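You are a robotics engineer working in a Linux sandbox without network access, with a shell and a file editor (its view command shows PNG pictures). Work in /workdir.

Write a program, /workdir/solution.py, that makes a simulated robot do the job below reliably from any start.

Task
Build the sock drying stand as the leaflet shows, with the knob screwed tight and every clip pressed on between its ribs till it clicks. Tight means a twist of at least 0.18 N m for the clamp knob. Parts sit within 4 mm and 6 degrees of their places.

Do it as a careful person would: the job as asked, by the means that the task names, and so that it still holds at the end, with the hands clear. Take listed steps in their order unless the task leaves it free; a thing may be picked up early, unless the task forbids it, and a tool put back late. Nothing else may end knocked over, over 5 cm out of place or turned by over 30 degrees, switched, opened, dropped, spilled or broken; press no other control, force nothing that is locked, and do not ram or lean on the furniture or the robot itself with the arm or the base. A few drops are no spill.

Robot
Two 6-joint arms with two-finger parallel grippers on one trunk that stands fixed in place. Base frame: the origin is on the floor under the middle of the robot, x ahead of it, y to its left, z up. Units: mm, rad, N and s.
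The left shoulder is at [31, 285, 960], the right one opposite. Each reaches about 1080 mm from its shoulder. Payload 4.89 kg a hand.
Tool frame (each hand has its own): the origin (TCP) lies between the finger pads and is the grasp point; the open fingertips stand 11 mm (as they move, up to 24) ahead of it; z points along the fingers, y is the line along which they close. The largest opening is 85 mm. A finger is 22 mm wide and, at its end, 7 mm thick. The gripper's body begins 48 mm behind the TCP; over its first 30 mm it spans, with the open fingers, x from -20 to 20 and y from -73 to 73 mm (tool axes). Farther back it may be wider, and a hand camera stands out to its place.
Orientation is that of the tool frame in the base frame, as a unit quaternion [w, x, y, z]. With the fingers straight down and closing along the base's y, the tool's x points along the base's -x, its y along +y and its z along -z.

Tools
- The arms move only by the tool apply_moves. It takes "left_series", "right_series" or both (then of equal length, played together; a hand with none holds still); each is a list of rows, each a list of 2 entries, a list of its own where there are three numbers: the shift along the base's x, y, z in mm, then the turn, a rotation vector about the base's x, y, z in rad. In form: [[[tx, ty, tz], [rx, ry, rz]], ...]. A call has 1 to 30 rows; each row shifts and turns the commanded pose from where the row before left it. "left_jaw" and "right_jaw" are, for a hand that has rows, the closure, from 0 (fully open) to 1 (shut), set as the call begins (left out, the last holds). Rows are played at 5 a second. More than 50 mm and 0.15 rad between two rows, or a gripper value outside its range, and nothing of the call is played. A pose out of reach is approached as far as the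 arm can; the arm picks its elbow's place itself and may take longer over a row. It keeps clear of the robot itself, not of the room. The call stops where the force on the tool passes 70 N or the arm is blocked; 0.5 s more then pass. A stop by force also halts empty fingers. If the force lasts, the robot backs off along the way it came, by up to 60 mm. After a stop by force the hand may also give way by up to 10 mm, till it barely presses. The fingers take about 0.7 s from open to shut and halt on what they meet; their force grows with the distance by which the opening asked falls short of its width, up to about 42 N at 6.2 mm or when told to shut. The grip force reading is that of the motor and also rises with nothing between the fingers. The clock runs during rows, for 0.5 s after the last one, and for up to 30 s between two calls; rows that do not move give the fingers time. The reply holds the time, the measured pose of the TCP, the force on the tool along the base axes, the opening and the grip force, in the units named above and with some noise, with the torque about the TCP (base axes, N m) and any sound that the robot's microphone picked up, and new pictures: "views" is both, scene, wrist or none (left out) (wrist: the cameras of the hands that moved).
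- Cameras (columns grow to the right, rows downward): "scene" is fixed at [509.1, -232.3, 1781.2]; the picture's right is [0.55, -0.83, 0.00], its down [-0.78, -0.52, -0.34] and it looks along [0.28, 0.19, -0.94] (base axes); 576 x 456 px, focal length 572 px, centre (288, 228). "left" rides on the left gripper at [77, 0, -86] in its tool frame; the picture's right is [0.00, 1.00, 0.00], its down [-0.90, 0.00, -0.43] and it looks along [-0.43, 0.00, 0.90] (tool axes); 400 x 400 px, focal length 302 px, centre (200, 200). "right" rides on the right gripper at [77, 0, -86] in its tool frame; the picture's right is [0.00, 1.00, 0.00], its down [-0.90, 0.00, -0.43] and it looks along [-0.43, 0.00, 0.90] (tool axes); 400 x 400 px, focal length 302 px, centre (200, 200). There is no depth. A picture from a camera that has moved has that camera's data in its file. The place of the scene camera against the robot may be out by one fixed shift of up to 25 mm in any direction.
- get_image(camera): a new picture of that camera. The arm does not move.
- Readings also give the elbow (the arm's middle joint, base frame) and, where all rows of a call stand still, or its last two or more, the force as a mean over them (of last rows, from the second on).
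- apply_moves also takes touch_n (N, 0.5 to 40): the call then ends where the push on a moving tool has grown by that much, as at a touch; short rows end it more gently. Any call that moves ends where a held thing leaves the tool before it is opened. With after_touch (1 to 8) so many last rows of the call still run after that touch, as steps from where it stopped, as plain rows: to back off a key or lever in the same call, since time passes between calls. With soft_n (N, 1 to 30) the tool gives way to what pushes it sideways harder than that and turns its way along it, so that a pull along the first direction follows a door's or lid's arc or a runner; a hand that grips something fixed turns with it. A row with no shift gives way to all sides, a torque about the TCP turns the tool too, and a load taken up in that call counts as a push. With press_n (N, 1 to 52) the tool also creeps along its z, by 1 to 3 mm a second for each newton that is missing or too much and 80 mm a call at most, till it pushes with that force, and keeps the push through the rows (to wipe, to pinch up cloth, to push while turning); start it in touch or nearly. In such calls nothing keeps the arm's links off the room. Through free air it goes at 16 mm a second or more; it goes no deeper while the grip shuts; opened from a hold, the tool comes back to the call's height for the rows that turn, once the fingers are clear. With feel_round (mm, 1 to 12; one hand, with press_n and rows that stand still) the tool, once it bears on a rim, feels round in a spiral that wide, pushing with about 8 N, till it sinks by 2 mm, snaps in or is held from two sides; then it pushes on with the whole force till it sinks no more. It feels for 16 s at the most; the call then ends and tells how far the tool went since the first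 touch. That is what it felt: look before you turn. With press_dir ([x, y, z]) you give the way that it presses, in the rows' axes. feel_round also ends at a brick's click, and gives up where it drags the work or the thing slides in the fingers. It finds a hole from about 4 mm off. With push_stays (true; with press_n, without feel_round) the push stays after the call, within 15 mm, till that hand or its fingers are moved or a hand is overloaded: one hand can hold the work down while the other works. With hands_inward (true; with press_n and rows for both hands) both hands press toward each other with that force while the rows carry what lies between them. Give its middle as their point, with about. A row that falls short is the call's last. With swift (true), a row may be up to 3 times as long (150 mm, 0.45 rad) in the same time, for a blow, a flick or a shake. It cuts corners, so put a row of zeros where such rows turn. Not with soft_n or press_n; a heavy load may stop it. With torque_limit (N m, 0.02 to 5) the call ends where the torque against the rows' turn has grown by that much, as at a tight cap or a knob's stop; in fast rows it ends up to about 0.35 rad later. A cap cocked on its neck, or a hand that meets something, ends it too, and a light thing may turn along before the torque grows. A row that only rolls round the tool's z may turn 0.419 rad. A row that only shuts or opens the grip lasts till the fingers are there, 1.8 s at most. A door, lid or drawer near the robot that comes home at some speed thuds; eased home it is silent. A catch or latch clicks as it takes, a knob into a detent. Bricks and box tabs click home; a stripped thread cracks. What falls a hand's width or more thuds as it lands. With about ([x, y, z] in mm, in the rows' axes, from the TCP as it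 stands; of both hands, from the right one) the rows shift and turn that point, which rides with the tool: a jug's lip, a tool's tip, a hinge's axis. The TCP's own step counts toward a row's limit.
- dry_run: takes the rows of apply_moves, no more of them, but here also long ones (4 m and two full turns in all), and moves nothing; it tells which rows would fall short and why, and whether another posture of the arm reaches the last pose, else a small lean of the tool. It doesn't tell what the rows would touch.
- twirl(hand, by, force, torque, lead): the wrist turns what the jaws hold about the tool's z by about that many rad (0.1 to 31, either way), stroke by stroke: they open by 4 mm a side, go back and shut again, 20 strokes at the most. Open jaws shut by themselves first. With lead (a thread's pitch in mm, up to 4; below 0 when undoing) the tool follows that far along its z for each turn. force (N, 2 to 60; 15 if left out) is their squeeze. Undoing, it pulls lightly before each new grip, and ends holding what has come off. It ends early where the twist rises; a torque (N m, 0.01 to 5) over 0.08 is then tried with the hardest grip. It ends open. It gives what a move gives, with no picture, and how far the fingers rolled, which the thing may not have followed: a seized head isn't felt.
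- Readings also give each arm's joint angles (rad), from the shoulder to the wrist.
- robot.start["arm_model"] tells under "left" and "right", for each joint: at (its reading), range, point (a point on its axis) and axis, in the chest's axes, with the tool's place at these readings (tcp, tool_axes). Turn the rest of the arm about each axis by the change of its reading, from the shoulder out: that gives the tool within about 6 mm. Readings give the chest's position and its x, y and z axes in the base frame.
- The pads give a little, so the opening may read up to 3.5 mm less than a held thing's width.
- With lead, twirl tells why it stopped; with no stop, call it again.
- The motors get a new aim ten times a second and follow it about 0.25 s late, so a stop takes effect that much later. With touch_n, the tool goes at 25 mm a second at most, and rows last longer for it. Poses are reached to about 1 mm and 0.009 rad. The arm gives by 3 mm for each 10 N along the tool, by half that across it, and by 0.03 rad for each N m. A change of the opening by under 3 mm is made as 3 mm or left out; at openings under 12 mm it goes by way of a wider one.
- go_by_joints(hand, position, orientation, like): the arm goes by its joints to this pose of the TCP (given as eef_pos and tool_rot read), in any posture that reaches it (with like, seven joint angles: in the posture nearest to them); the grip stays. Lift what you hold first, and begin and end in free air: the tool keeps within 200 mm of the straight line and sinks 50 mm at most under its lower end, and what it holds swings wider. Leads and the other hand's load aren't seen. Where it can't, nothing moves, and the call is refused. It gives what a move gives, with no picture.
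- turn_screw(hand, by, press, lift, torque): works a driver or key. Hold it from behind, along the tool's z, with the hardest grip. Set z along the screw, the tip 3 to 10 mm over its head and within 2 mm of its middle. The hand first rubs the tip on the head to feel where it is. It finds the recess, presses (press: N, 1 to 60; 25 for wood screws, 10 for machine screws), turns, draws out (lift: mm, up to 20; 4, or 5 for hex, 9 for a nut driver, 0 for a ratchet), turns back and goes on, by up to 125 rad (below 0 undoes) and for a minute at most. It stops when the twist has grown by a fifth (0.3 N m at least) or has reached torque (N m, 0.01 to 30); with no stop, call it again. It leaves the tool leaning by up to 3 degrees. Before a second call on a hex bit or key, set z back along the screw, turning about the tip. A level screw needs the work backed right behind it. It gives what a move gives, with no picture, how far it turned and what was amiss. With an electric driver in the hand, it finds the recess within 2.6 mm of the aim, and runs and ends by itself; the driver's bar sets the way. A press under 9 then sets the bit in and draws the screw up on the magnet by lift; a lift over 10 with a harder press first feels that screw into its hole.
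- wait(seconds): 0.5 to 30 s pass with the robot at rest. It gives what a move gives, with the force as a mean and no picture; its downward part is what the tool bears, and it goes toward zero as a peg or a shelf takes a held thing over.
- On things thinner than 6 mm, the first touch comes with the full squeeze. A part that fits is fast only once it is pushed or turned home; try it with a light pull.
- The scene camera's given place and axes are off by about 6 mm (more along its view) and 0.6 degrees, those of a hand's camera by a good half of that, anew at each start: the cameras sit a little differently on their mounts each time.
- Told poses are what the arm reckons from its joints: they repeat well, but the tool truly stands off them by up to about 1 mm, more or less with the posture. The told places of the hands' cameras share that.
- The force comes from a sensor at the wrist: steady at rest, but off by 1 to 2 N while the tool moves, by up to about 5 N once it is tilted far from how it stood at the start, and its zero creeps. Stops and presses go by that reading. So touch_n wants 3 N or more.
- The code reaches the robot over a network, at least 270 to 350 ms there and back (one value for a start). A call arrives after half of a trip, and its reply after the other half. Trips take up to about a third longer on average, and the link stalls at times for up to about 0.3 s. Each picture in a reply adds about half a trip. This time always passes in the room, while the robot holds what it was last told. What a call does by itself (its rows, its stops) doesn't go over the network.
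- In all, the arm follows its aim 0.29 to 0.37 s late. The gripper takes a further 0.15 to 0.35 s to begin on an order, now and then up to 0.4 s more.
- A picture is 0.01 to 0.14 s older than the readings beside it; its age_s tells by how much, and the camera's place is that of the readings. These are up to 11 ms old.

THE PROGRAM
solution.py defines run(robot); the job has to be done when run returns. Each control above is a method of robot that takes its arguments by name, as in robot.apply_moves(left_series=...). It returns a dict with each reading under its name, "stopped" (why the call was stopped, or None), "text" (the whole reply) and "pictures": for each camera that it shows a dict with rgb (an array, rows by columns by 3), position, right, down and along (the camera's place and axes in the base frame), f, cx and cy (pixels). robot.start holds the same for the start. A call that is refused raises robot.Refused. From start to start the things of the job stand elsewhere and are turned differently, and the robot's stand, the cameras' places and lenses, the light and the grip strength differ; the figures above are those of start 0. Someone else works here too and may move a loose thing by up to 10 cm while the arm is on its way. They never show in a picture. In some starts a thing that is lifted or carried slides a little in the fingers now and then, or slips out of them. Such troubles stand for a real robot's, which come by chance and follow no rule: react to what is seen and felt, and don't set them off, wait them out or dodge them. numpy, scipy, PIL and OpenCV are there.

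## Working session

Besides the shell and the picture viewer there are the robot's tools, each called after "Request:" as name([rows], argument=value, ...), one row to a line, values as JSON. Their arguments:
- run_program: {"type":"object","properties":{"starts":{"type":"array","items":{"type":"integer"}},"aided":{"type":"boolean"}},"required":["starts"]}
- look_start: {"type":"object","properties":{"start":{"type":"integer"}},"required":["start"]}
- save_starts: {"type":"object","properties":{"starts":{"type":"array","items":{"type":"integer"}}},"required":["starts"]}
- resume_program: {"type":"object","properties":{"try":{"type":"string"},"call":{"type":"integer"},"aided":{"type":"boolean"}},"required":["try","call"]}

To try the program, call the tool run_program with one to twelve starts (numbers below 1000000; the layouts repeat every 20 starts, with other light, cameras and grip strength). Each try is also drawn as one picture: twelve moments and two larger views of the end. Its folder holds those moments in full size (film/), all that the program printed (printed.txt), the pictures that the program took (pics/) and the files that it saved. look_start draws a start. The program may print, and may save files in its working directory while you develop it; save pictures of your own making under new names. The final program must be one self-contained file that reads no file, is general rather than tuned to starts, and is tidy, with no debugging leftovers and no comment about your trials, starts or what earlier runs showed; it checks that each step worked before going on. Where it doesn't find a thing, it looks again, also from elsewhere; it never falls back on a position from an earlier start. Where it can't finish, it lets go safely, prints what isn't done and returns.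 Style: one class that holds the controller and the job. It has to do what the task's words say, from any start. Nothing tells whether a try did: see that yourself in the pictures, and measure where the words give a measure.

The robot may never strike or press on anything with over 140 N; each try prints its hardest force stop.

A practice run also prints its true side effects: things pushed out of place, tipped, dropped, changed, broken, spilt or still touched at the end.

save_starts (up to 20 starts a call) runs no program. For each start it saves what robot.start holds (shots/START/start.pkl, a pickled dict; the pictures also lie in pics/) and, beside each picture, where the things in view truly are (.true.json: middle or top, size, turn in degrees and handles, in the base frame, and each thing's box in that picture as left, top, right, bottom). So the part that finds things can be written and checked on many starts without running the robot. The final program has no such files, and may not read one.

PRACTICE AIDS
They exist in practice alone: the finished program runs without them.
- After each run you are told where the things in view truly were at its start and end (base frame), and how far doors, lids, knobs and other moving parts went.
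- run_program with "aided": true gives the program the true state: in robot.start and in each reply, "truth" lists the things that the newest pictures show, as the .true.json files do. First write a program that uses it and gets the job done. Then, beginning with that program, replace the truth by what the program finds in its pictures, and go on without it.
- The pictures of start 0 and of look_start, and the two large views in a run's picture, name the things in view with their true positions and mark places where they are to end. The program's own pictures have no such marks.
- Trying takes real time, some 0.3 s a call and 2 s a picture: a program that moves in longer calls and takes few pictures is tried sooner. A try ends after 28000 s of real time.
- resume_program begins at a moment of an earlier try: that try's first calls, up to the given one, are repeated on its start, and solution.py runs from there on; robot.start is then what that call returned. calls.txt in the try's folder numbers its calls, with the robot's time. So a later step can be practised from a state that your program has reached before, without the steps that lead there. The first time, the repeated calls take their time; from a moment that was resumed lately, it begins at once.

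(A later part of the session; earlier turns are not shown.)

Request:
run_program(starts=[100,101,104,108,110,111,113,115,116,118,119,117], aided=true)

```text
start 100: the program ran to its end; ended at 1180 s after 329 calls; force stops 0; side effects: none; picture: runs/009_start100/film.png
truly, at the start (base frame, mm): stand foot middle [884.0, -57.0, 762.0], turned -145.0 degrees; square pole middle [690.0, 296.0, 753.0], turned 89.0 degrees; arm hub middle [685.0, -123.0, 752.0], turned 87.0 degrees; stand arm middle [799.0, 325.0, 762.0], turned -94.0 degrees; stand arm middle [799.0, 145.0, 746.0], turned 54.0 degrees; stand arm middle [1078.0, 207.0, 746.0], turned 80.0 degrees; stand arm middle [998.0, 355.0, 749.0], turned 81.0 degrees; clamp knob middle [674.0, -350.0, 751.0], turned 107.0 degrees; blue sock clip middle [851.0, -239.0, 766.0], turned -65.0 degrees; blue sock clip middle [747.0, -287.0, 766.0], turned -81.0 degrees; blue sock clip middle [752.0, -365.0, 766.0], turned -68.0 degrees; blue sock clip middle [750.0, -435.0, 748.0], turned -6.0 degrees; yellow sock clip middle [922.0, -276.0, 766.0], turned -92.0 degrees; yellow sock clip middle [956.0, -235.0, 766.0], turned -107.0 degrees; yellow sock clip middle [975.0, -344.0, 766.0], turned -67.0 degrees; yellow sock clip middle [925.0, -413.0, 748.0], turned -178.0 degrees
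truly, at the end (base frame, mm): stand foot middle [726.0, -58.0, 762.0], turned -104.0 degrees; square pole middle [726.0, -58.0, 867.0], turned 167.0 degrees; arm hub middle [726.0, -59.0, 942.0], turned 77.0 degrees; stand arm middle [710.0, -139.0, 952.0], turned -101.0 degrees; stand arm middle [743.0, 21.0, 952.0], turned 79.0 degrees; stand arm middle [806.0, -77.0, 952.0], turned -13.0 degrees; stand arm middle [647.0, -41.0, 952.0], turned 168.0 degrees; clamp knob middle [726.0, -58.0, 979.0], turned -22.0 degrees; blue sock clip middle [741.0, 12.0, 946.0], turned -101.0 degrees; blue sock clip middle [656.0, -43.0, 946.0], turned -12.0 degrees; blue sock clip middle [712.0, -129.0, 946.0], turned -103.0 degrees; blue sock clip middle [797.0, -74.0, 947.0], turned 167.0 degrees; yellow sock clip middle [701.0, -184.0, 946.0], turned -101.0 degrees; yellow sock clip middle [602.0, -31.0, 946.0], turned -12.0 degrees; yellow sock clip middle [752.0, 67.0, 946.0], turned 79.0 degrees; yellow sock clip middle [851.0, -87.0, 947.0], turned 167.0 degrees
5 setbacks; 1180s The stand is built. calls 329 cpu 29

start 101: the program ran to its end; ended at 544 s after 127 calls; force stops 0; side effects: sock pole is still touched; picture: runs/009_start101/film.png
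truly, at the start (base frame, mm): stand foot middle [818.0, -15.0, 762.0], turned 49.0 degrees; square pole middle [672.0, 286.0, 753.0], turned 102.0 degrees; arm hub middle [674.0, -211.0, 752.0], turned -136.0 degrees; stand arm middle [1094.0, 392.0, 746.0], turned -113.0 degrees; stand arm middle [844.0, 317.0, 762.0], turned -94.0 degrees; stand arm middle [738.0, 200.0, 746.0], turned -91.0 degrees; stand arm middle [878.0, 221.0, 746.0], turned 13.0 degrees; clamp knob middle [702.0, -377.0, 751.0], turned 156.0 degrees; blue sock clip middle [823.0, -214.0, 766.0], turned -76.0 degrees; blue sock clip middle [798.0, -296.0, 748.0], turned 114.0 degrees; blue sock clip middle [851.0, -410.0, 766.0], turned -75.0 degrees; blue sock clip middle [850.0, -450.0, 766.0], turned -93.0 degrees; yellow sock clip middle [936.0, -203.0, 766.0], turned -116.0 degrees; yellow sock clip middle [959.0, -293.0, 766.0], turned -94.0 degrees; yellow sock clip middle [867.0, -356.0, 766.0], turned -90.0 degrees; yellow sock clip middle [973.0, -475.0, 766.0], turned -111.0 degrees
truly, at the end (base frame, mm): stand foot middle [717.0, -42.0, 762.0], turned 77.0 degrees; square pole middle [716.0, -41.0, 920.0], turned 76.0 degrees; arm hub middle [674.0, -211.0, 752.0], turned -136.0 degrees; stand arm middle [1094.0, 392.0, 746.0], turned -113.0 degrees; stand arm middle [844.0, 318.0, 762.0], turned -95.0 degrees; stand arm middle [738.0, 200.0, 746.0], turned -91.0 degrees; clamp knob middle [702.0, -377.0, 751.0], turned 156.0 degrees; blue sock clip middle [823.0, -214.0, 766.0], turned -76.0 degrees; blue sock clip middle [798.0, -296.0, 748.0], turned 114.0 degrees; blue sock clip middle [851.0, -410.0, 766.0], turned -75.0 degrees; blue sock clip middle [850.0,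 -450.0, 766.0], turned -93.0 degrees; yellow sock clip middle [936.0, -203.0, 766.0], turned -116.0 degrees; yellow sock clip middle [959.0, -293.0, 766.0], turned -94.0 degrees; yellow sock clip middle [867.0, -356.0, 766.0], turned -90.0 degrees; yellow sock clip middle [973.0, -475.0, 766.0], turned -111.0 degrees; wooden batten middle [867.0, 319.0, 752.0], turned -96.0 degrees
6 setbacks; CRASH                                                        ~~~~~~~~~~~~~~^^^^^^^^
  File "solution.py", line 1365, in off_track
    start, end = self.of_kind("foot")[0].pose[:3, 3], (self.site if site is None else site)[:3, 3]
                 ~~~~~~~~~~~~~~~~~~~~^^^
IndexError: list index out of range
 calls 127 cpu 13

start 104: the program ran to its end; ended at 1184 s after 286 calls; force stops 0; side effects: none; picture: runs/009_start104/film.png
truly, at the start (base frame, mm): stand foot middle [849.0, 9.0, 762.0], turned -6.0 degrees; square pole middle [713.0, 384.0, 753.0], turned 92.0 degrees; arm hub middle [719.0, -377.0, 752.0], turned 47.0 degrees; stand arm middle [653.0, 408.0, 746.0], turned -95.0 degrees; stand arm middle [819.0, 421.0, 762.0], turned -92.0 degrees; stand arm middle [881.0, 196.0, 746.0], turned 163.0 degrees; stand arm middle [1103.0, 346.0, 746.0], turned -100.0 degrees; clamp knob middle [730.0, -180.0, 751.0], turned 154.0 degrees; blue sock clip middle [850.0, -153.0, 748.0], turned 39.0 degrees; blue sock clip middle [808.0, -241.0, 748.0], turned -174.0 degrees; blue sock clip middle [816.0, -294.0, 766.0], turned -95.0 degrees; blue sock clip middle [911.0, -307.0, 766.0], turned -85.0 degrees; yellow sock clip middle [938.0, -140.0, 766.0], turned -117.0 degrees; yellow sock clip middle [947.0, -227.0, 748.0], turned 18.0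 degrees; yellow sock clip middle [995.0, -331.0, 748.0], turned 125.0 degrees; yellow sock clip middle [888.0, -390.0, 766.0], turned -75.0 degrees
truly, at the end (base frame, mm): stand foot middle [722.0, -48.0, 762.0], turned -13.0 degrees; square pole middle [724.0, -48.0, 868.0], turned 77.0 degrees; arm hub middle [725.0, -48.0, 942.0], turned 169.0 degrees; stand arm middle [805.0, -64.0, 949.0], turned -11.0 degrees; stand arm middle [741.0, 32.0, 950.0], turned 79.0 degrees; stand arm middle [710.0, -129.0, 950.0], turned -101.0 degrees; stand arm middle [1196.0, 371.0, 746.0], turned -108.0 degrees; clamp knob middle [730.0, -180.0, 751.0], turned 154.0 degrees; blue sock clip middle [821.0, -360.0, 766.0], turned -90.0 degrees; blue sock clip middle [808.0, -241.0, 748.0], turned -174.0 degrees; blue sock clip middle [816.0, -294.0, 766.0], turned -95.0 degrees; blue sock clip middle [911.0, -307.0, 766.0], turned -85.0 degrees; yellow sock clip middle [938.0, -140.0, 766.0], turned -117.0 degrees; yellow sock clip middle [947.0, -227.0, 748.0], turned 18.0 degrees; yellow sock clip middle [995.0, -331.0, 748.0], turned 125.0 degrees; yellow sock clip middle [888.0, -390.0, 766.0], turned -75.0 degrees
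13 setbacks; 1184s Not done: 1 x arm, 1 x knob, 4 x blue, 4 x yellow, the knob is not tight. calls 286 cpu 38

start 108: the program ran to its end; ended at 563 s after 139 calls; force stops 0; side effects: sock pole is still touched; picture: runs/009_start108/film.png
truly, at the start (base frame, mm): stand foot middle [906.0, -99.0, 762.0], turned -89.0 degrees; square pole middle [675.0, 276.0, 753.0], turned 77.0 degrees; arm hub middle [710.0, -150.0, 752.0], turned -79.0 degrees; stand arm middle [851.0, 47.0, 746.0], turned 164.0 degrees; stand arm middle [1005.0, 227.0, 746.0], turned -60.0 degrees; stand arm middle [862.0, 257.0, 762.0], turned -110.0 degrees; stand arm middle [839.0, 420.0, 746.0], turned -60.0 degrees; clamp knob middle [680.0, -434.0, 751.0], turned -54.0 degrees; blue sock clip middle [813.0, -244.0, 766.0], turned -79.0 degrees; blue sock clip middle [763.0, -296.0, 766.0], turned -83.0 degrees; blue sock clip middle [821.0, -380.0, 766.0], turned -81.0 degrees; blue sock clip middle [949.0, -339.0, 766.0], turned -110.0 degrees; yellow sock clip middle [963.0, -238.0, 766.0], turned -87.0 degrees; yellow sock clip middle [905.0, -290.0, 766.0], turned -76.0 degrees; yellow sock clip middle [1043.0, -367.0, 766.0], turned -93.0 degrees; yellow sock clip middle [907.0, -479.0, 766.0], turned -77.0 degrees
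truly, at the end (base frame, mm): stand foot middle [716.0, -61.0, 762.0], turned -103.0 degrees; square pole middle [715.0, -55.0, 921.0], turned 78.0 degrees; arm hub middle [785.0, -464.0, 752.0], turned -90.0 degrees; stand arm middle [740.0, 195.0, 746.0], turned 150.0 degrees; stand arm middle [1005.0, 227.0, 746.0], turned -60.0 degrees; stand arm middle [862.0, 257.0, 762.0], turned -110.0 degrees; stand arm middle [839.0, 420.0, 746.0], turned -60.0 degrees; clamp knob middle [680.0, -434.0, 751.0], turned -54.0 degrees; blue sock clip middle [813.0, -244.0, 766.0], turned -79.0 degrees; blue sock clip middle [763.0, -296.0, 766.0], turned -83.0 degrees; blue sock clip middle [821.0, -380.0, 766.0], turned -81.0 degrees; blue sock clip middle [949.0, -339.0, 766.0], turned -110.0 degrees; yellow sock clip middle [963.0, -238.0, 766.0], turned -87.0 degrees; yellow sock clip middle [905.0, -290.0, 766.0], turned -76.0 degrees; yellow sock clip middle [1043.0, -367.0, 766.0], turned -93.0 degrees; yellow sock clip middle [907.0, -479.0, 766.0], turned -77.0 degrees
8 setbacks; CRASH                                                        ~~~~~~~~~~~~~~^^^^^^^^
  File "solution.py", line 1365, in off_track
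    start, end = self.of_kind("foot")[0].pose[:3, 3], (self.site if site is None else site)[:3, 3]
                 ~~~~~~~~~~~~~~~~~~~~^^^
IndexError: list index out of range
 calls 139 cpu 14

start 110: the program ran to its end; ended at 1502 s after 465 calls; force stops 0; side effects: none; picture: runs/009_start110/film.png
truly, at the start (base frame, mm): stand foot middle [727.0, 19.0, 762.0], turned 33.0 degrees; square pole middle [674.0, 411.0, 753.0], turned 81.0 degrees; arm hub middle [671.0, -293.0, 752.0], turned -123.0 degrees; stand arm middle [654.0, 212.0, 746.0], turned 116.0 degrees; stand arm middle [924.0, 120.0, 746.0], turned 45.0 degrees; stand arm middle [872.0, 243.0, 746.0], turned -168.0 degrees; stand arm middle [921.0, 429.0, 762.0], turned -83.0 degrees; clamp knob middle [765.0, -327.0, 751.0], turned -163.0 degrees; blue sock clip middle [714.0, -172.0, 748.0], turned -175.0 degrees; blue sock clip middle [809.0, -222.0, 748.0], turned 130.0 degrees; blue sock clip middle [839.0, -303.0, 766.0], turned -90.0 degrees; blue sock clip middle [842.0, -372.0, 766.0], turned -66.0 degrees; yellow sock clip middle [964.0, -99.0, 748.0], turned -149.0 degrees; yellow sock clip middle [911.0, -182.0, 766.0], turned -61.0 degrees; yellow sock clip middle [1004.0, -302.0, 748.0], turned 140.0 degrees; yellow sock clip middle [897.0, -264.0, 766.0], turned -75.0 degrees
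truly, at the end (base frame, mm): stand foot middle [714.0, -42.0, 762.0], turned 73.0 degrees; arm hub middle [710.0, -42.0, 942.0], turned -107.0 degrees; stand arm middle [735.0, 37.0, 949.0], turned 73.0 degrees; stand arm middle [632.0, -17.0, 948.0], turned 163.0 degrees; stand arm middle [789.0, -66.0, 951.0], turned -17.0 degrees; stand arm middle [686.0, -120.0, 949.0], turned -107.0 degrees; clamp knob middle [710.0, -41.0, 980.0], turned -139.0 degrees; blue sock clip middle [732.0, 27.0, 944.0], turned 73.0 degrees; blue sock clip middle [689.0, -110.0, 944.0], turned -108.0 degrees; blue sock clip middle [779.0, -63.0, 946.0], turned -18.0 degrees; blue sock clip middle [642.0, -20.0, 943.0], turned -17.0 degrees; yellow sock clip middle [964.0, -99.0, 748.0], turned -149.0 degrees; yellow sock clip middle [749.0, 80.0, 941.0], turned -107.0 degrees; yellow sock clip middle [589.0, -3.0, 938.0], turned -17.0 degrees; yellow sock clip middle [672.0, -164.0, 941.0], turned -108.0 degrees; wooden batten middle [853.0, 423.0, 752.0], turned -83.0 degrees
9 setbacks; CRASH ~~~~~^^^^^^^^^^^^^^^^^^^^^^^^^^^^^^^^^^^^^^^^^^^^^^^^^^^^^^^^^^^^
  File "solution.py", line 1720, in call
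    if s.t > TMAX or os.path.exists('/workdir/STOP'): raise TimeoutError('dev stop')
                                                      ^^^^^^^^^^^^^^^^^^^^^^^^^^^^^^
TimeoutError: dev stop
 calls 465 cpu 36

start 111: the program ran to its end; ended at 1093 s after 296 calls; force stops 0; side effects: none; picture: runs/009_start111/film.png
truly, at the start (base frame, mm): stand foot middle [740.0, -69.0, 762.0], turned 168.0 degrees; square pole middle [667.0, 230.0, 753.0], turned 88.0 degrees; arm hub middle [690.0, -265.0, 752.0], turned -22.0 degrees; stand arm middle [725.0, 125.0, 746.0], turned 85.0 degrees; stand arm middle [842.0, 112.0, 746.0], turned -40.0 degrees; stand arm middle [994.0, 189.0, 746.0], turned 81.0 degrees; stand arm middle [989.0, 352.0, 746.0], turned 179.0 degrees; clamp knob middle [698.0, -387.0, 751.0], turned -126.0 degrees; blue sock clip middle [952.0, -175.0, 748.0], turned -138.0 degrees; blue sock clip middle [768.0, -320.0, 766.0], turned -100.0 degrees; blue sock clip middle [785.0, -374.0, 748.0], turned 91.0 degrees; blue sock clip middle [805.0, -490.0, 766.0], turned -71.0 degrees; yellow sock clip middle [816.0, -261.0, 766.0], turned -62.0 degrees; yellow sock clip middle [915.0, -259.0, 766.0], turned -61.0 degrees; yellow sock clip middle [929.0, -393.0, 766.0], turned -120.0 degrees; yellow sock clip middle [947.0, -327.0, 766.0], turned -55.0 degrees
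truly, at the end (base frame, mm): stand foot middle [728.0, -62.0, 762.0], turned 166.0 degrees; stand arm middle [808.0, -82.0, 952.0], turned -14.0 degrees; stand arm middle [747.0, 17.0, 952.0], turned 76.0 degrees; blue sock clip middle [724.0, -473.0, 748.0], turned 131.0 degrees; blue sock clip middle [785.0, -374.0, 748.0], turned 91.0 degrees; yellow sock clip middle [915.0, -259.0, 766.0], turned -61.0 degrees; yellow sock clip middle [929.0, -393.0, 766.0], turned -120.0 degrees; yellow sock clip middle [947.0, -327.0, 766.0], turned -55.0 degrees
10 setbacks; 1093s Not done: 2 x blue, 4 x yellow. calls 296 cpu 26

start 113: the program ran to its end; ended at 465 s after 127 calls; force stops 0; side effects: none; picture: runs/009_start113/film.png
truly, at the start (base frame, mm): stand foot middle [821.0, 80.0, 762.0], turned 61.0 degrees; square pole middle [645.0, 308.0, 753.0], turned 84.0 degrees; arm hub middle [763.0, -92.0, 752.0], turned 67.0 degrees; stand arm middle [763.0, 494.0, 746.0], turned -81.0 degrees; stand arm middle [819.0, 325.0, 762.0], turned -90.0 degrees; stand arm middle [864.0, 325.0, 762.0], turned -90.0 degrees; stand arm middle [1018.0, 336.0, 746.0], turned 89.0 degrees; clamp knob middle [726.0, -272.0, 751.0], turned 131.0 degrees; blue sock clip middle [893.0, -87.0, 748.0], turned 65.0 degrees; blue sock clip middle [852.0, -225.0, 766.0], turned -73.0 degrees; blue sock clip middle [846.0, -299.0, 748.0], turned -122.0 degrees; blue sock clip middle [800.0, -396.0, 766.0], turned -69.0 degrees; yellow sock clip middle [922.0, -181.0, 766.0], turned -117.0 degrees; yellow sock clip middle [942.0, -246.0, 766.0], turned -96.0 degrees; yellow sock clip middle [1031.0, -276.0, 766.0], turned -85.0 degrees; yellow sock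 clip middle [976.0, -368.0, 748.0], turned 7.0 degrees
truly, at the end (base frame, mm): stand foot middle [715.0, -54.0, 762.0], turned 78.0 degrees; square pole middle [716.0, -54.0, 868.0], turned 168.0 degrees; arm hub middle [716.0, -55.0, 942.0], turned -12.0 degrees; stand arm middle [797.0, -72.0, 947.0], turned -12.0 degrees; stand arm middle [734.0, 25.0, 950.0], turned 78.0 degrees; stand arm middle [699.0, -135.0, 950.0], turned -102.0 degrees; stand arm middle [867.0, 363.0, 746.0], turned 176.0 degrees; clamp knob middle [726.0, -272.0, 751.0], turned 131.0 degrees; blue sock clip middle [893.0, -87.0, 748.0], turned 65.0 degrees; blue sock clip middle [852.0, -225.0, 766.0], turned -73.0 degrees; blue sock clip middle [846.0, -299.0, 748.0], turned -122.0 degrees; blue sock clip middle [800.0, -396.0, 766.0], turned -69.0 degrees; yellow sock clip middle [922.0, -181.0, 766.0], turned -117.0 degrees; yellow sock clip middle [942.0, -246.0, 766.0], turned -96.0 degrees; yellow sock clip middle [1031.0, -276.0, 766.0], turned -85.0 degrees; yellow sock clip middle [976.0, -368.0, 748.0], turned 7.0 degrees
30 setbacks; 465s Not done: 1 x arm, 1 x knob, 4 x blue, 4 x yellow, the knob is not tight. calls 127 cpu 55

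start 115: the program ran to its end; ended at 707 s after 159 calls; force stops 0; side effects: sock pole is still touched; picture: runs/009_start115/film.png
truly, at the start (base frame, mm): stand foot middle [857.0, -79.0, 762.0], turned -102.0 degrees; square pole middle [680.0, 261.0, 753.0], turned 95.0 degrees; arm hub middle [1017.0, -300.0, 752.0], turned -90.0 degrees; stand arm middle [844.0, 167.0, 746.0], turned -76.0 degrees; stand arm middle [847.0, 324.0, 762.0], turned -84.0 degrees; stand arm middle [891.0, 328.0, 762.0], turned -84.0 degrees; stand arm middle [961.0, 158.0, 746.0], turned 69.0 degrees; clamp knob middle [702.0, -413.0, 751.0], turned -166.0 degrees; blue sock clip middle [844.0, -218.0, 766.0], turned -91.0 degrees; blue sock clip middle [757.0, -271.0, 748.0], turned 149.0 degrees; blue sock clip middle [793.0, -346.0, 766.0], turned -90.0 degrees; blue sock clip middle [812.0, -460.0, 748.0], turned 74.0 degrees; yellow sock clip middle [946.0, -234.0, 766.0], turned -84.0 degrees; yellow sock clip middle [918.0, -275.0, 766.0], turned -105.0 degrees; yellow sock clip middle [911.0, -339.0, 748.0], turned 64.0 degrees; yellow sock clip middle [903.0, -461.0, 748.0], turned 71.0 degrees
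truly, at the end (base frame, mm): stand foot middle [742.0, -63.0, 762.0], turned -103.0 degrees; square pole middle [737.0, -64.0, 941.0], turned 167.0 degrees; arm hub middle [1017.0, -300.0, 752.0], turned -90.0 degrees; stand arm middle [844.0, 167.0, 746.0], turned -76.0 degrees; stand arm middle [847.0, 324.0, 762.0], turned -84.0 degrees; stand arm middle [891.0, 328.0, 762.0], turned -84.0 degrees; stand arm middle [961.0, 158.0, 746.0], turned 69.0 degrees; clamp knob middle [702.0, -413.0, 751.0], turned -166.0 degrees; blue sock clip middle [844.0, -218.0, 766.0], turned -91.0 degrees; blue sock clip middle [757.0, -271.0, 748.0], turned 149.0 degrees; blue sock clip middle [793.0, -346.0, 766.0], turned -90.0 degrees; blue sock clip middle [812.0, -460.0, 748.0], turned 74.0 degrees; yellow sock clip middle [946.0, -234.0, 766.0], turned -84.0 degrees; yellow sock clip middle [918.0, -275.0, 766.0], turned -105.0 degrees; yellow sock clip middle [911.0, -339.0, 748.0], turned 64.0 degrees; yellow sock clip middle [903.0, -461.0, 748.0], turned 71.0 degrees
7 setbacks; CRASH                                                        ~~~~~~~~~~~~~~^^^^^^^^
  File "solution.py", line 1365, in off_track
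    start, end = self.of_kind("foot")[0].pose[:3, 3], (self.site if site is None else site)[:3, 3]
                 ~~~~~~~~~~~~~~~~~~~~^^^
IndexError: list index out of range
 calls 159 cpu 14

start 116: the program ran to its end; ended at 994 s after 300 calls; force stops 0; side effects: none; picture: runs/009_start116/film.png
truly, at the start (base frame, mm): stand foot middle [768.0, -37.0, 762.0], turned 15.0 degrees; square pole middle [675.0, 254.0, 753.0], turned 86.0 degrees; arm hub middle [665.0, -408.0, 752.0], turned 140.0 degrees; stand arm middle [773.0, 372.0, 762.0], turned -111.0 degrees; stand arm middle [663.0, 471.0, 746.0], turned -111.0 degrees; stand arm middle [984.0, 345.0, 746.0], turned -104.0 degrees; stand arm middle [923.0, 161.0, 746.0], turned 120.0 degrees; clamp knob middle [722.0, -218.0, 751.0], turned -105.0 degrees; blue sock clip middle [933.0, -126.0, 766.0], turned -87.0 degrees; blue sock clip middle [796.0, -207.0, 766.0], turned -78.0 degrees; blue sock clip middle [764.0, -320.0, 766.0], turned -99.0 degrees; blue sock clip middle [806.0, -373.0, 766.0], turned -60.0 degrees; yellow sock clip middle [889.0, -172.0, 766.0], turned -100.0 degrees; yellow sock clip middle [963.0, -239.0, 766.0], turned -110.0 degrees; yellow sock clip middle [884.0, -281.0, 748.0], turned 150.0 degrees; yellow sock clip middle [991.0, -335.0, 748.0], turned -83.0 degrees
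truly, at the end (base frame, mm): stand foot middle [721.0, -47.0, 762.0], turned -14.0 degrees; square pole middle [720.0, -47.0, 868.0], turned 166.0 degrees; arm hub middle [720.0, -47.0, 942.0], turned 166.0 degrees; stand arm middle [702.0, -126.0, 952.0], turned -103.0 degrees; stand arm middle [739.0, 33.0, 952.0], turned 77.0 degrees; stand arm middle [640.0, -28.0, 952.0], turned 167.0 degrees; stand arm middle [799.0, -68.0, 952.0], turned -15.0 degrees; clamp knob middle [720.0, -47.0, 979.0], turned -79.0 degrees; blue sock clip middle [704.0, -117.0, 946.0], turned -103.0 degrees; blue sock clip middle [790.0, -65.0, 947.0], turned -14.0 degrees; blue sock clip middle [650.0, -30.0, 947.0], turned -13.0 degrees; blue sock clip middle [736.0, 23.0, 947.0], turned 79.0 degrees; yellow sock clip middle [691.0, -172.0, 946.0], turned -103.0 degrees; yellow sock clip middle [595.0, -18.0, 947.0], turned -13.0 degrees; yellow sock clip middle [844.0, -80.0, 947.0], turned 165.0 degrees; yellow sock clip middle [749.0, 78.0, 947.0], turned -104.0 degrees
6 setbacks; 994s The stand is built. calls 300 cpu 30

start 118: the program ran to its end; ended at 903 s after 293 calls; force stops 0; side effects: none; picture: runs/009_start118/film.png
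truly, at the start (base frame, mm): stand foot middle [764.0, 12.0, 762.0], turned -104.0 degrees; square pole middle [678.0, 381.0, 753.0], turned 70.0 degrees; arm hub middle [688.0, -158.0, 752.0], turned -8.0 degrees; stand arm middle [859.0, 189.0, 746.0], turned 156.0 degrees; stand arm middle [825.0, 379.0, 762.0], turned -106.0 degrees; stand arm middle [868.0, 366.0, 762.0], turned -106.0 degrees; stand arm middle [912.0, 354.0, 762.0], turned -106.0 degrees; clamp knob middle [732.0, -294.0, 751.0], turned 104.0 degrees; blue sock clip middle [925.0, -64.0, 766.0], turned -88.0 degrees; blue sock clip middle [883.0, -183.0, 766.0], turned -87.0 degrees; blue sock clip middle [843.0, -263.0, 766.0], turned -71.0 degrees; blue sock clip middle [802.0, -316.0, 766.0], turned -59.0 degrees; yellow sock clip middle [921.0, -132.0, 766.0], turned -111.0 degrees; yellow sock clip middle [1019.0, -211.0, 766.0], turned -87.0 degrees; yellow sock clip middle [1018.0, -302.0, 766.0], turned -55.0 degrees; yellow sock clip middle [795.0, -408.0, 748.0], turned -124.0 degrees
truly, at the end (base frame, mm): stand foot middle [717.0, -53.0, 762.0], turned -103.0 degrees; square pole middle [687.0, -157.0, 766.0], turned -138.0 degrees; arm hub middle [738.0, -211.0, 775.0], turned 42.0 degrees; stand arm middle [686.0, -271.0, 795.0], turned -138.0 degrees; stand arm middle [805.0, -163.0, 767.0], turned 43.0 degrees; stand arm middle [749.0, -200.0, 856.0], turned 77.0 degrees; stand arm middle [699.0, -263.0, 770.0], turned -138.0 degrees; clamp knob middle [763.0, -237.0, 780.0], turned -139.0 degrees; blue sock clip middle [744.0, -198.0, 846.0], turned -102.0 degrees; blue sock clip middle [702.0, -252.0, 767.0], turned -138.0 degrees; blue sock clip middle [793.0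, -166.0, 767.0], turned 43.0 degrees; blue sock clip middle [689.0, -261.0, 792.0], turned 42.0 degrees; yellow sock clip middle [747.0, -185.0, 900.0], turned -102.0 degrees; yellow sock clip middle [648.0, -297.0, 806.0], turned 42.0 degrees; yellow sock clip middle [662.0, -289.0, 779.0], turned -138.0 degrees; yellow sock clip middle [795.0, -408.0, 748.0], turned -124.0 degrees
10 setbacks; 903s Not done: 2 x yellow. calls 293 cpu 28

start 119: the program ran to its end; ended at 892 s after 209 calls; force stops 0; side effects: none; picture: runs/009_start119/film.png
truly, at the start (base frame, mm): stand foot middle [777.0, 97.0, 762.0], turned -131.0 degrees; square pole middle [665.0, 387.0, 753.0], turned 106.0 degrees; arm hub middle [857.0, -80.0, 752.0], turned 156.0 degrees; stand arm middle [803.0, 514.0, 746.0], turned 171.0 degrees; stand arm middle [850.0, 266.0, 746.0], turned -8.0 degrees; stand arm middle [893.0, 378.0, 762.0], turned -90.0 degrees; stand arm middle [938.0, 378.0, 762.0], turned -90.0 degrees; clamp knob middle [661.0, -199.0, 751.0], turned 57.0 degrees; blue sock clip middle [940.0, -120.0, 766.0], turned -80.0 degrees; blue sock clip middle [826.0, -214.0, 766.0], turned -118.0 degrees; blue sock clip middle [730.0, -308.0, 766.0], turned -73.0 degrees; blue sock clip middle [840.0, -295.0, 766.0], turned -107.0 degrees; yellow sock clip middle [976.0, -186.0, 766.0], turned -65.0 degrees; yellow sock clip middle [908.0, -241.0, 766.0], turned -100.0 degrees; yellow sock clip middle [1047.0, -242.0, 766.0], turned -113.0 degrees; yellow sock clip middle [797.0, -409.0, 766.0], turned -123.0 degrees
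truly, at the end (base frame, mm): stand foot middle [716.0, -45.0, 762.0], turned -103.0 degrees; square pole middle [852.0, -120.0, 756.0], turned 28.0 degrees; arm hub middle [876.0, -6.0, 752.0], turned -169.0 degrees; stand arm middle [803.0, 514.0, 746.0], turned 171.0 degrees; stand arm middle [850.0, 266.0, 746.0], turned -8.0 degrees; stand arm middle [893.0, 378.0, 762.0], turned -90.0 degrees; stand arm middle [938.0, 378.0, 762.0], turned -90.0 degrees; clamp knob middle [661.0, -199.0, 751.0], turned 57.0 degrees; blue sock clip middle [698.0, 309.0, 766.0], turned -59.0 degrees; blue sock clip middle [670.0, -398.0, 766.0], turned -150.0 degrees; blue sock clip middle [730.0, -308.0, 766.0], turned -73.0 degrees; blue sock clip middle [840.0, -295.0, 766.0], turned -107.0 degrees; yellow sock clip middle [976.0, -186.0, 766.0], turned -65.0 degrees; yellow sock clip middle [908.0, -241.0, 766.0], turned -100.0 degrees; yellow sock clip middle [1047.0, -242.0, 766.0], turned -113.0 degrees; yellow sock clip middle [797.0, -409.0, 766.0], turned -123.0 degrees
30 setbacks; 892s Not done: 1 x pole, 1 x hub, 4 x arm, 1 x knob, 4 x blue, 4 x yellow, the knob is not tight. calls 209 cpu 93

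start 117: the program ran to its end; ended at 1049 s after 270 calls; force stops 0; side effects: none; picture: runs/009_start117/film.png
truly, at the start (base frame, mm): stand foot middle [884.0, 171.0, 762.0], turned 23.0 degrees; square pole middle [651.0, 491.0, 753.0], turned 96.0 degrees; arm hub middle [722.0, 124.0, 752.0], turned -88.0 degrees; stand arm middle [777.0, 481.0, 762.0], turned -52.0 degrees; stand arm middle [827.0, 359.0, 746.0], turned -163.0 degrees; stand arm middle [848.0, 536.0, 762.0], turned -52.0 degrees; stand arm middle [884.0, 563.0, 762.0], turned -52.0 degrees; clamp knob middle [762.0, -114.0, 751.0], turned -4.0 degrees; blue sock clip middle [818.0, -51.0, 766.0], turned -89.0 degrees; blue sock clip middle [715.0, -33.0, 766.0], turned -63.0 degrees; blue sock clip middle [734.0, -190.0, 748.0], turned -58.0 degrees; blue sock clip middle [782.0, -254.0, 766.0], turned -71.0 degrees; yellow sock clip middle [881.0, -27.0, 766.0], turned -111.0 degrees; yellow sock clip middle [957.0, -24.0, 766.0], turned -107.0 degrees; yellow sock clip middle [932.0, -131.0, 748.0], turned -171.0 degrees; yellow sock clip middle [1021.0, -144.0, 766.0], turned -66.0 degrees
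truly, at the end (base frame, mm): stand foot middle [716.0, -42.0, 762.0], turned -14.0 degrees; square pole middle [683.0, -30.0, 867.0], turned -21.0 degrees; arm hub middle [716.0, 241.0, 752.0], turned -89.0 degrees; stand arm middle [777.0, 481.0, 762.0], turned -52.0 degrees; stand arm middle [827.0, 359.0, 746.0], turned -163.0 degrees; stand arm middle [848.0, 536.0, 762.0], turned -52.0 degrees; stand arm middle [884.0, 563.0, 762.0], turned -52.0 degrees; clamp knob middle [701.0, 332.0, 751.0], turned 0.0 degrees; blue sock clip middle [899.0, -239.0, 766.0], turned -90.0 degrees; blue sock clip middle [806.0, 285.0, 766.0], turned -30.0 degrees; blue sock clip middle [732.0, 407.0, 766.0], turned -150.0 degrees; blue sock clip middle [782.0, -254.0, 766.0], turned -71.0 degrees; yellow sock clip middle [881.0, -27.0, 766.0], turned -111.0 degrees; yellow sock clip middle [957.0, -24.0, 766.0], turned -107.0 degrees; yellow sock clip middle [928.0, -162.0, 748.0], turned 131.0 degrees; yellow sock clip middle [1021.0, -144.0, 766.0], turned -66.0 degrees
10 setbacks; 1048s Not done: 1 x pole, 1 x hub, 4 x arm, 1 x knob, 4 x blue, 4 x yellow, the knob is not tight. calls 270 cpu 32
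```

```bash
cd /workdir; for d in runs/009_*; do echo "== $d"; grep -n '^!!' $d/log.txt | sed 's/!! Setback: //' | uniq -c -f1 | cut -c6-110 | tr '\n' '|' | cut -c1-700; echo; done
```

```text
== runs/009_start100
 1 28:the foot is not where it was.| 2 74:the pole does not go into its seat.| 1 367:the knob does not go into its seat.| 1 701:the yellow slipped out of the hand.| 1 749:!! The stand is built.|

== runs/009_start101
 4 54:the pole does not go into its seat.| 1 202:the pole slipped out of the hand.| 1 226:the stand is not where it was.|

== runs/009_start104
 6 72:the pole does not go into its seat.| 2 349:the arm slipped out of the hand.| 1 467:no hand can get at the arm.| 1 486:the arm is nowhere to be seen.| 2 491:no hand can get at the arm.| 1 512:the arm is nowhere to be seen.| 1 514:!! Not done: 1 x arm, 1 x knob, 4 x blue, 4 x yellow, the knob is not tight.|

== runs/009_start108
 3 46:the foot is not where it was.| 4 108:the pole does not go into its seat.| 1 252:the stand is not where it was.|

== runs/009_start110
 2 79:the pole does not go into its seat.| 1 242:the arm slipped out of the hand.| 3 464:the blue does not go into its seat.| 1 881:the yellow did not stay in its seat.| 2 906:the yellow is nowhere to be seen.|

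== runs/009_start111
 2 73:the pole does not go into its seat.| 1 191:the fingers did not get the arm.| 1 302:the arm is not where it was.| 1 471:the blue is not where it was.| 2 488:the blue is nowhere to be seen.| 2 518:the blue is not where it was.| 1 544:the blue is nowhere to be seen.| 1 546:!! Not done: 2 x blue, 4 x yellow.|

== runs/009_start113
 1 28:the foot is not where it was.|29 201:no hand can get at the arm.| 1 315:!! Not done: 1 x arm, 1 x knob, 4 x blue, 4 x yellow, the knob is not tight.|

== runs/009_start115
 6 54:the pole does not go into its seat.| 1 280:the stand is not where it was.|

== runs/009_start116
 1 54:the pole does not go into its seat.| 1 164:the fingers did not get the arm.| 1 322:the blue slipped out of the hand.| 2 330:the blue is not where it was.| 1 635:the hand fell short.| 1 681:!! The stand is built.|

== runs/009_start117
 1 87:the fingers did not get the yellow.| 2 148:the pole does not go into its seat.| 1 207:the pole slipped out of the hand.| 1 257:the pole does not go into its seat.| 1 311:the pole did not stay in its seat.| 1 361:the pole does not go into its seat.| 3 391:the pole is nowhere to be seen.| 1 437:!! Not done: 1 x pole, 1 x hub, 4 x arm, 1 x knob, 4 x blue, 4 x yellow, the knob is not tight.|

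== runs/009_start118
 2 463:the yellow is not where it was.| 1 490:the yellow is nowhere to be seen.| 1 500:the yellow is not where it was.| 1 520:the yellow is nowhere to be seen.| 1 594:the yellow does not go into its seat.| 1 599:the hand fell short.| 2 606:something lies where the yellow was to go.| 1 619:the yellow slipped out of the hand.| 1 621:!! Not done: 2 x yellow.|

== runs/009_start119
 3 54:the pole does not go into its seat.| 1 154:the pole slipped out of the hand.| 1 203:the pole does not go into its seat.| 3 221:the pole slipped out of the hand.| 1 295:the pole does not go into its seat.| 1 309:the blue is not where it was.|20 326:no hand can get at the pole.| 1 426:!! Not done: 1 x pole, 1 x hub, 4 x arm, 1 x knob, 4 x blue, 4 x yellow, the knob is not tight.|
```

```bash
cd /workdir && sed -n 1,75p runs/009_start101/log.txt | cut -c1-260 | sed "s/'views': 'wrist'/LOOK/; s/the force on the tool changed by as much as was asked.*/TOUCH/"
```

```text
survey 
    #1 t2.1 cpu0.0 l n6 {LOOK, 'left_jaw': 0.0} p[768.0, 119.9, 1075.4] F[-0.1, -0.2, 0.5] Tz-0.02 o85.1 g0.0  left joints allow a turn about the tool's z of: [3.142, -2.793]
    #2 t4.8 cpu0.0 l n7 {LOOK, 'left_jaw': 0.0} p[768.0, 320.6, 1076.8] F[0.1, -0.5, 0.0] Tz-0.02 o85.1 g0.1  left joints allow a turn about the tool's z of: [2.967, -2.967]
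    #3 t7.4 cpu0.0 l n7 {LOOK, 'left_jaw': 0.0} p[767.8, 519.5, 1075.6] F[-0.2, -0.7, 0.6] Tz-0.02 o85.1 g0.1  left joints allow a turn about the tool's z of: [2.618, -3.316]
    #4 t10.7 cpu0.1 r n10 {LOOK, 'right_jaw': 0.0} p[767.7, -69.8, 1076.1] F[-0.2, 0.3, 0.3] Tz0.01 o85.1 g0.1  right joints allow a turn about the tool's z of: [2.793, -3.316]
    #5 t13.3 cpu0.0 r n7 {LOOK, 'right_jaw': 0.0} p[767.9, -260.3, 1075.9] F[0.2, 1.0, 0.5] Tz0.03 o85.1 g0.0  right joints allow a turn about the tool's z of: [2.967, -2.967]
    #6 t15.9 cpu0.0 r n7 {LOOK, 'right_jaw': 0.0} p[768.3, -449.8, 1075.9] F[-0.5, 1.3, 0.0] Tz0.03 o85.1 g0.0  right joints allow a turn about the tool's z of: [3.142, -2.793]
search 
    #7 t23.4 cpu4.8 l n7 {} p[519.9, 450.5, 1050.4] F[0.0, -0.4, 0.2] Tz-0.01 o85.1 g0.1  left joints allow a turn about the tool's z of: [2.618, -3.316]
    #8 t27.2 cpu0.0 r n14 {LOOK, 'right_jaw': 0.0} p[819.7, -16.9, 881.7] F[0.0, 1.1, 0.4] Tz0.01 o85.1 g0.0  right joints allow a turn about the tool's z of: [3.491, -2.618]
  restore foot@[820.0, -17.0, 740.0] -> None err[1.6, -1.5, -0.0] yaw50/49.0 tilt0/0
slide_foot 
    #9 t29.4 cpu0.4 r n3 {LOOK, 'right_jaw': 0.41} p[820.1, -17.1, 857.2] F[0.1, 0.4, -0.1] Tz0.01 o50.0 g0.0  right joints allow a turn about the tool's z of: [3.491, -2.443]
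  refit foot@[819.0, -16.0, 740.0] -> fit(n271 s0.77 w0.75) err[1.3, -1.3, -0.0] yaw50/49.0 tilt0/0
take right foot@[819.0, -16.0, 740.0] .
    #10 t34.0 cpu0.1 r n17 {'touch_n': 4.5} p[819.5, -15.8, 785.3] F[-0.4, 0.9, 0.9] Tz0.0 o50.0 g0.0  right joints allow a turn about the tool's z of: [3.491, -2.443]
    #11 t36.5 cpu0.0 r n1 {'right_jaw': 1.0} p[818.3, -15.0, 785.7] F[-2.6, 2.0, 1.9] Tz-0.24 o32.5 g29.0  right joints allow a turn about the tool's z of: [3.491, -2.443]
    #12 t39.5 cpu0.0 r n10 {} p[716.3, -45.4, 780.7] F[1.7, 1.8, -0.8] Tz-0.22 o31.9 g28.8  right joints allow a turn about the tool's z of: [4.014, -1.92]
    #13 t41.6 cpu0.0 r n1 {'right_jaw': 0.41} p[716.0, -45.6, 780.8] F[0.2, 0.6, 0.4] Tz0.01 o50.0 g0.0  right joints allow a turn about the tool's z of: [4.014, -1.92]
    #14 t43.6 cpu0.0 r n5 {LOOK} p[716.2, -45.0, 833.2] F[0.6, 0.5, -0.1] Tz-0.02 o50.0 g0.0  right joints allow a turn about the tool's z of: [4.014, -1.92]
  refit foot@[719.0, -42.0, 740.0] -> fit(n296 s0.80 w0.75) err[1.6, -0.6, -0.0] yaw75/77.0 tilt0/0
carry_out plan(pole@[693.0, 173.0, 753.0] up[-1.0, 0.0, 0.0] left w16 dir[0.1, -0.49, -0.87] cost3.0 seat@[719.0, -42.0, 752.0])
    #15 t47.8 cpu0.2 r n14 {} p[520.0, -449.5, 1049.6] F[0.5, 0.9, 0.1] Tz0.0 o50.0 g0.0  right joints allow a turn about the tool's z of: [3.316, -2.618]
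    #16 t52.0 cpu0.0 l n16 {LOOK, 'left_jaw': 0.6} p[663.1, 320.8, 832.2] F[0.5, -0.4, 0.6] Tz-0.05 o34.0 g0.1  left joints allow a turn about the tool's z of: [4.538, -1.571]
  refit pole@[697.0, 173.0, 753.0] -> fit(n220 s0.93 w0.91) err[1.6, 0.1, -0.0] yaw117/102.0 tilt90/90
take left pole@[697.0, 173.0, 753.0] .
    #17 t56.6 cpu0.0 l n17 {'touch_n': 4.5} p[674.0, 284.9, 769.9] F[0.6, 0.0, 0.5] Tz-0.06 o34.0 g0.0  left joints allow a turn about the tool's z of: [4.538, -1.396]
    #18 t58.4 cpu0.0 l n1 {'left_jaw': 1.0} p[674.0, 284.9, 770.0] F[0.9, -0.3, 0.8] Tz-0.05 o16.0 g29.0  left joints allow a turn about the tool's z of: [4.538, -1.396]
seat_part left . [670.1, 285.5, 841.9] hd101.3 up[0.5, 0.0, -0.87]
    #19 t65.4 cpu0.1 l n29 {LOOK} p[702.3, -37.4, 917.9] F[0.7, -2.0, -1.6] Tz0.17 o16.0 g29.2  left joints allow a turn about the tool's z of: [3.142, -2.793]
  see_held pole@[719.0, -42.0, 803.0] -> True err[-0.4, -0.6, -0.3] yaw-15/165.0 tilt0/1
  refit foot@[712.0, -37.0, 740.0] -> fit(n43 s1.00 w1.00) err[-5.2, 4.0, -0.0] yaw75/77.0 tilt0/0
    #20 t67.5 cpu0.0 l n4 {} p[695.2, -32.5, 904.6] F[0.5, -2.2, -1.5] Tz0.22 o16.0 g29.1  left joints allow a turn about the tool's z of: [3.142, -2.793]
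    #21 t69.3 cpu0.0 l n13 {'touch_n': 4.5} p[695.4, -32.8, 897.9] F[1.2, -2.1, -0.3] Tz0.18 o16.0 g28.7 stopped in row 5 (left hand): TOUCH
    #22 t87.1 cpu0.0 l n3 {'press_n': 10, 'feel_round': 3, 'press_dir': [0, 0, -1]} p[694.3, -34.3, 896.8] F[3.1, -1.3, 6.5] Tz0.19 o16.0 g28.2  left joints allow a turn about the tool's z of: [3.142, -2.793] | the left tool went since the first touch: [-0.7, 
  push_home pole@[713.0, -39.0, 782.0] -> False err[-8.4, 2.3, -21.1] yaw-15/165.0 tilt1/1
    #23 t89.1 cpu0.0 l n5 {'touch_n': 4.5} p[693.3, -34.5, 909.0] F[0.9, -2.1, -1.9] Tz0.19 o16.0 g28.7  left joints allow a turn about the tool's z of: [3.142, -2.793]
    #24 t90.9 cpu0.0 l n4 {LOOK} p[695.5, -33.3, 919.2] F[0.6, -2.2, -1.3] Tz0.19 o16.0 g29.0  left joints allow a turn about the tool's z of: [3.142, -2.793]
  see_held pole@[713.0, -36.0, 805.0] -> True err[0.4, -0.1, -1.4] yaw-15/165.0 tilt0/1
  refit foot@[712.0, -37.0, 740.0] -> fit(n51 s1.00 w1.00) err[-5.3, 4.3, -0.0] yaw75/77.0 tilt0/0
    #25 t92.9 cpu0.0 l n4 {} p[696.1, -33.1, 904.0] F[0.4, -1.8, -1.7] Tz0.17 o16.0 g28.5  left joints allow a turn about the tool's z of: [3.142, -2.793]
    #26 t94.9 cpu0.0 l n13 {'touch_n': 4.5} p[696.0, -32.9, 897.1] F[1.6, -2.0, -0.3] Tz0.16 o16.0 g28.2 stopped in row 5 (left hand): TOUCH
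    #27 t112.5 cpu0.0 l n3 {'press_n': 10, 'feel_round': 3, 'press_dir': [0, 0, -1]} p[697.2, -34.0, 896.0] F[0.9, -0.7, 4.7] Tz0.21 o16.0 g28.5  left joints allow a turn about the tool's z of: [3.142, -2.793] | the left tool went since the first touch: [1.5, 
  push_home pole@[716.0, -38.0, 782.0] -> False err[2.2, -0.4, -24.4] yaw-14/165.0 tilt1/1
    #28 t114.5 cpu0.0 l n5 {'touch_n': 4.5} p[697.3, -35.1, 908.2] F[0.4, -1.9, -1.4] Tz0.17 o16.0 g29.5  left joints allow a turn about the tool's z of: [3.142, -2.793]
    #29 t116.4 cpu0.0 l n4 {LOOK} p[694.4, -32.7, 918.0] F[0.7, -2.2, -1.4] Tz0.2 o16.0 g28.8  left joints allow a turn about the tool's z of: [3.142, -2.793]
  see_held pole@[712.0, -37.0, 804.0] -> True err[0.5, 0.5, -2.1] yaw-15/165.0 tilt0/2
  refit foot@[712.0, -37.0, 740.0] -> fit(n53 s0.98 w0.98) err[-5.3, 4.4, -0.0] yaw75/77.0 tilt0/0
    #30 t118.2 cpu0.0 l n3 {} p[693.7, -32.6, 903.6] F[0.4, -2.1, -1.7] Tz0.21 o16.0 g28.9  left joints allow a turn about the tool's z of: [3.142, -2.793]
    #31 t120.1 cpu0.0 l n13 {'touch_n': 4.5} p[693.5, -33.1, 896.1] F[1.2, -2.2, 0.5] Tz0.18 o16.0 g28.9 stopped in row 5 (left hand): TOUCH
    #32 t137.8 cpu0.0 l n3 {'press_n': 10, 'feel_round': 3, 'press_dir': [0, 0, -1]} p[690.5, -33.8, 894.7] F[3.0, -0.8, 6.3] Tz0.26 o16.0 g28.2  left joints allow a turn about the tool's z of: [3.142, -2.793] | the left tool went since the first touch: [-2.8,
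  push_home pole@[710.0, -37.0, 781.0] -> False err[-3.4, -0.6, -25.1] yaw-15/165.0 tilt1/2
    #33 t139.8 cpu0.0 l n5 {'touch_n': 4.5} p[689.8, -34.1, 908.0] F[0.2, -1.8, -1.5] Tz0.16 o16.0 g28.5  left joints allow a turn about the tool's z of: [3.142, -2.793]
!! Setback: the pole does not go into its seat.
    #34 t142.1 cpu0.0 l n6 {'touch_n': 4.5} p[690.1, -34.2, 931.8] F[0.6, -1.9, -1.8] Tz0.15 o16.0 g28.5  left joints allow a turn about the tool's z of: [3.142, -2.793]
put_away left
set_down left [649.0, 421.5, 753.0] hd0.0 up[-1.0, 0.0, 0.0]
    #35 t148.8 cpu0.5 l n26 {LOOK} p[762.4, 421.0, 843.1] F[-0.3, -1.6, -0.4] Tz-0.16 o16.0 g29.0  left joints allow a turn about the tool's z of: [2.793, -3.142]
  see_held pole@[651.0, 422.0, 829.0] -> True err[-0.6, 0.5, -4.7] yaw180/-17.0 tilt94/92
    #36 t153.6 cpu0.1 l n17 {'touch_n': 4.5} p[758.8, 420.8, 772.3] F[0.1, -0.8, 1.8] Tz-0.12 o16.0 g29.3  left joints allow a turn about the tool's z of: [2.793, -3.142]
    #37 t155.2 cpu0.0 l n1 {'left_jaw': 0.6} p[758.9, 420.7, 772.1] F[0.0, -1.1, 0.8] Tz-0.1 o34.4 g0.0  left joints allow a turn about the tool's z of: [2.793, -3.142]
    #38 t157.4 cpu0.0 l n6 {LOOK} p[791.2, 421.3, 836.5] F[-0.3, -0.7, 0.0] Tz-0.09 o34.4 g0.1  left joints allow a turn about the tool's z of: [2.793, -3.142]
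  refit pole@[649.0, 422.0, 753.0] -> fit(n218 s0.92 w0.83) err[-0.5, -0.5, -0.0] yaw-3/0.0 tilt90/90
carry_out plan(pole@[649.0, 422.0, 753.0] up[-1.0, -0.0, 0.0] left w16 dir[-0.5, 0.01, -0.87] cost2.6 seat@[712.0, -37.0, 752.0])
    #39 t159.3 cpu0.1 l n3 {LOOK, 'left_jaw': 0.6} p[799.8, 419.5, 832.2] F[-0.4, -1.5, 0.5] Tz-0.15 o34.4 g0.1  left joints allow a turn about the tool's z of: [2.793, -3.142]
  refit pole@[649.0, 422.0, 753.0] -> fit(n220 s0.87 w0.73) err[-0.6, -0.6, -0.0] yaw-6/0.0 tilt90/90
take left pole@[649.0, 422.0, 753.0] .
    #40 t164.0 cpu0.0 l n17 {'touch_n': 4.5} p[763.8, 420.5, 770.0] F[0.4, -1.4, 0.8] Tz-0.15 o34.4 g0.0  left joints allow a turn about the tool's z of: [2.793, -3.142]
    #41 t165.8 cpu0.0 l n1 {'left_jaw': 1.0} p[763.8, 420.5, 769.1] F[0.6, -1.5, 0.8] Tz-0.16 o16.0 g29.1  left joints allow a turn about the tool's z of: [2.793, -3.142]
seat_part left . [763.8, 420.5, 841.9] hd-0.7 up[0.5, -0.0, -0.87]
    #42 t172.2 cpu0.1 l n26 {LOOK} p[715.6, -21.2, 918.8] F[2.1, -1.8, -0.4] Tz-0.35 o16.0 g29.2  left joints allow a turn about the tool's z of: [1.222, -4.712]
  see_held pole@[710.0, -43.0, 800.0] -> True err[-0.4, -0.7, -3.0] yaw-105/75.0 tilt3/0
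  refit foot@[722.0, -35.0, 740.0] -> fit(n46 s0.97 w0.96) err[4.8, 6.5, -0.0] yaw75/77.0 tilt0/0
    #43 t174.1 cpu0.2 l n3 {} p[726.2, -19.1, 910.4] F[1.6, -1.8, 0.0] Tz-0.3 o16.0 g29.1  left joints allow a turn about the tool's z of: [1.222, -4.712]
    #44 t176.2 cpu0.0 l n13 {'touch_n': 4.5} p[725.9, -19.2, 901.4] F[2.2, -2.4, 1.2] Tz-0.36 o16.0 g28.5 stopped in row 6 (left hand): TOUCH
```

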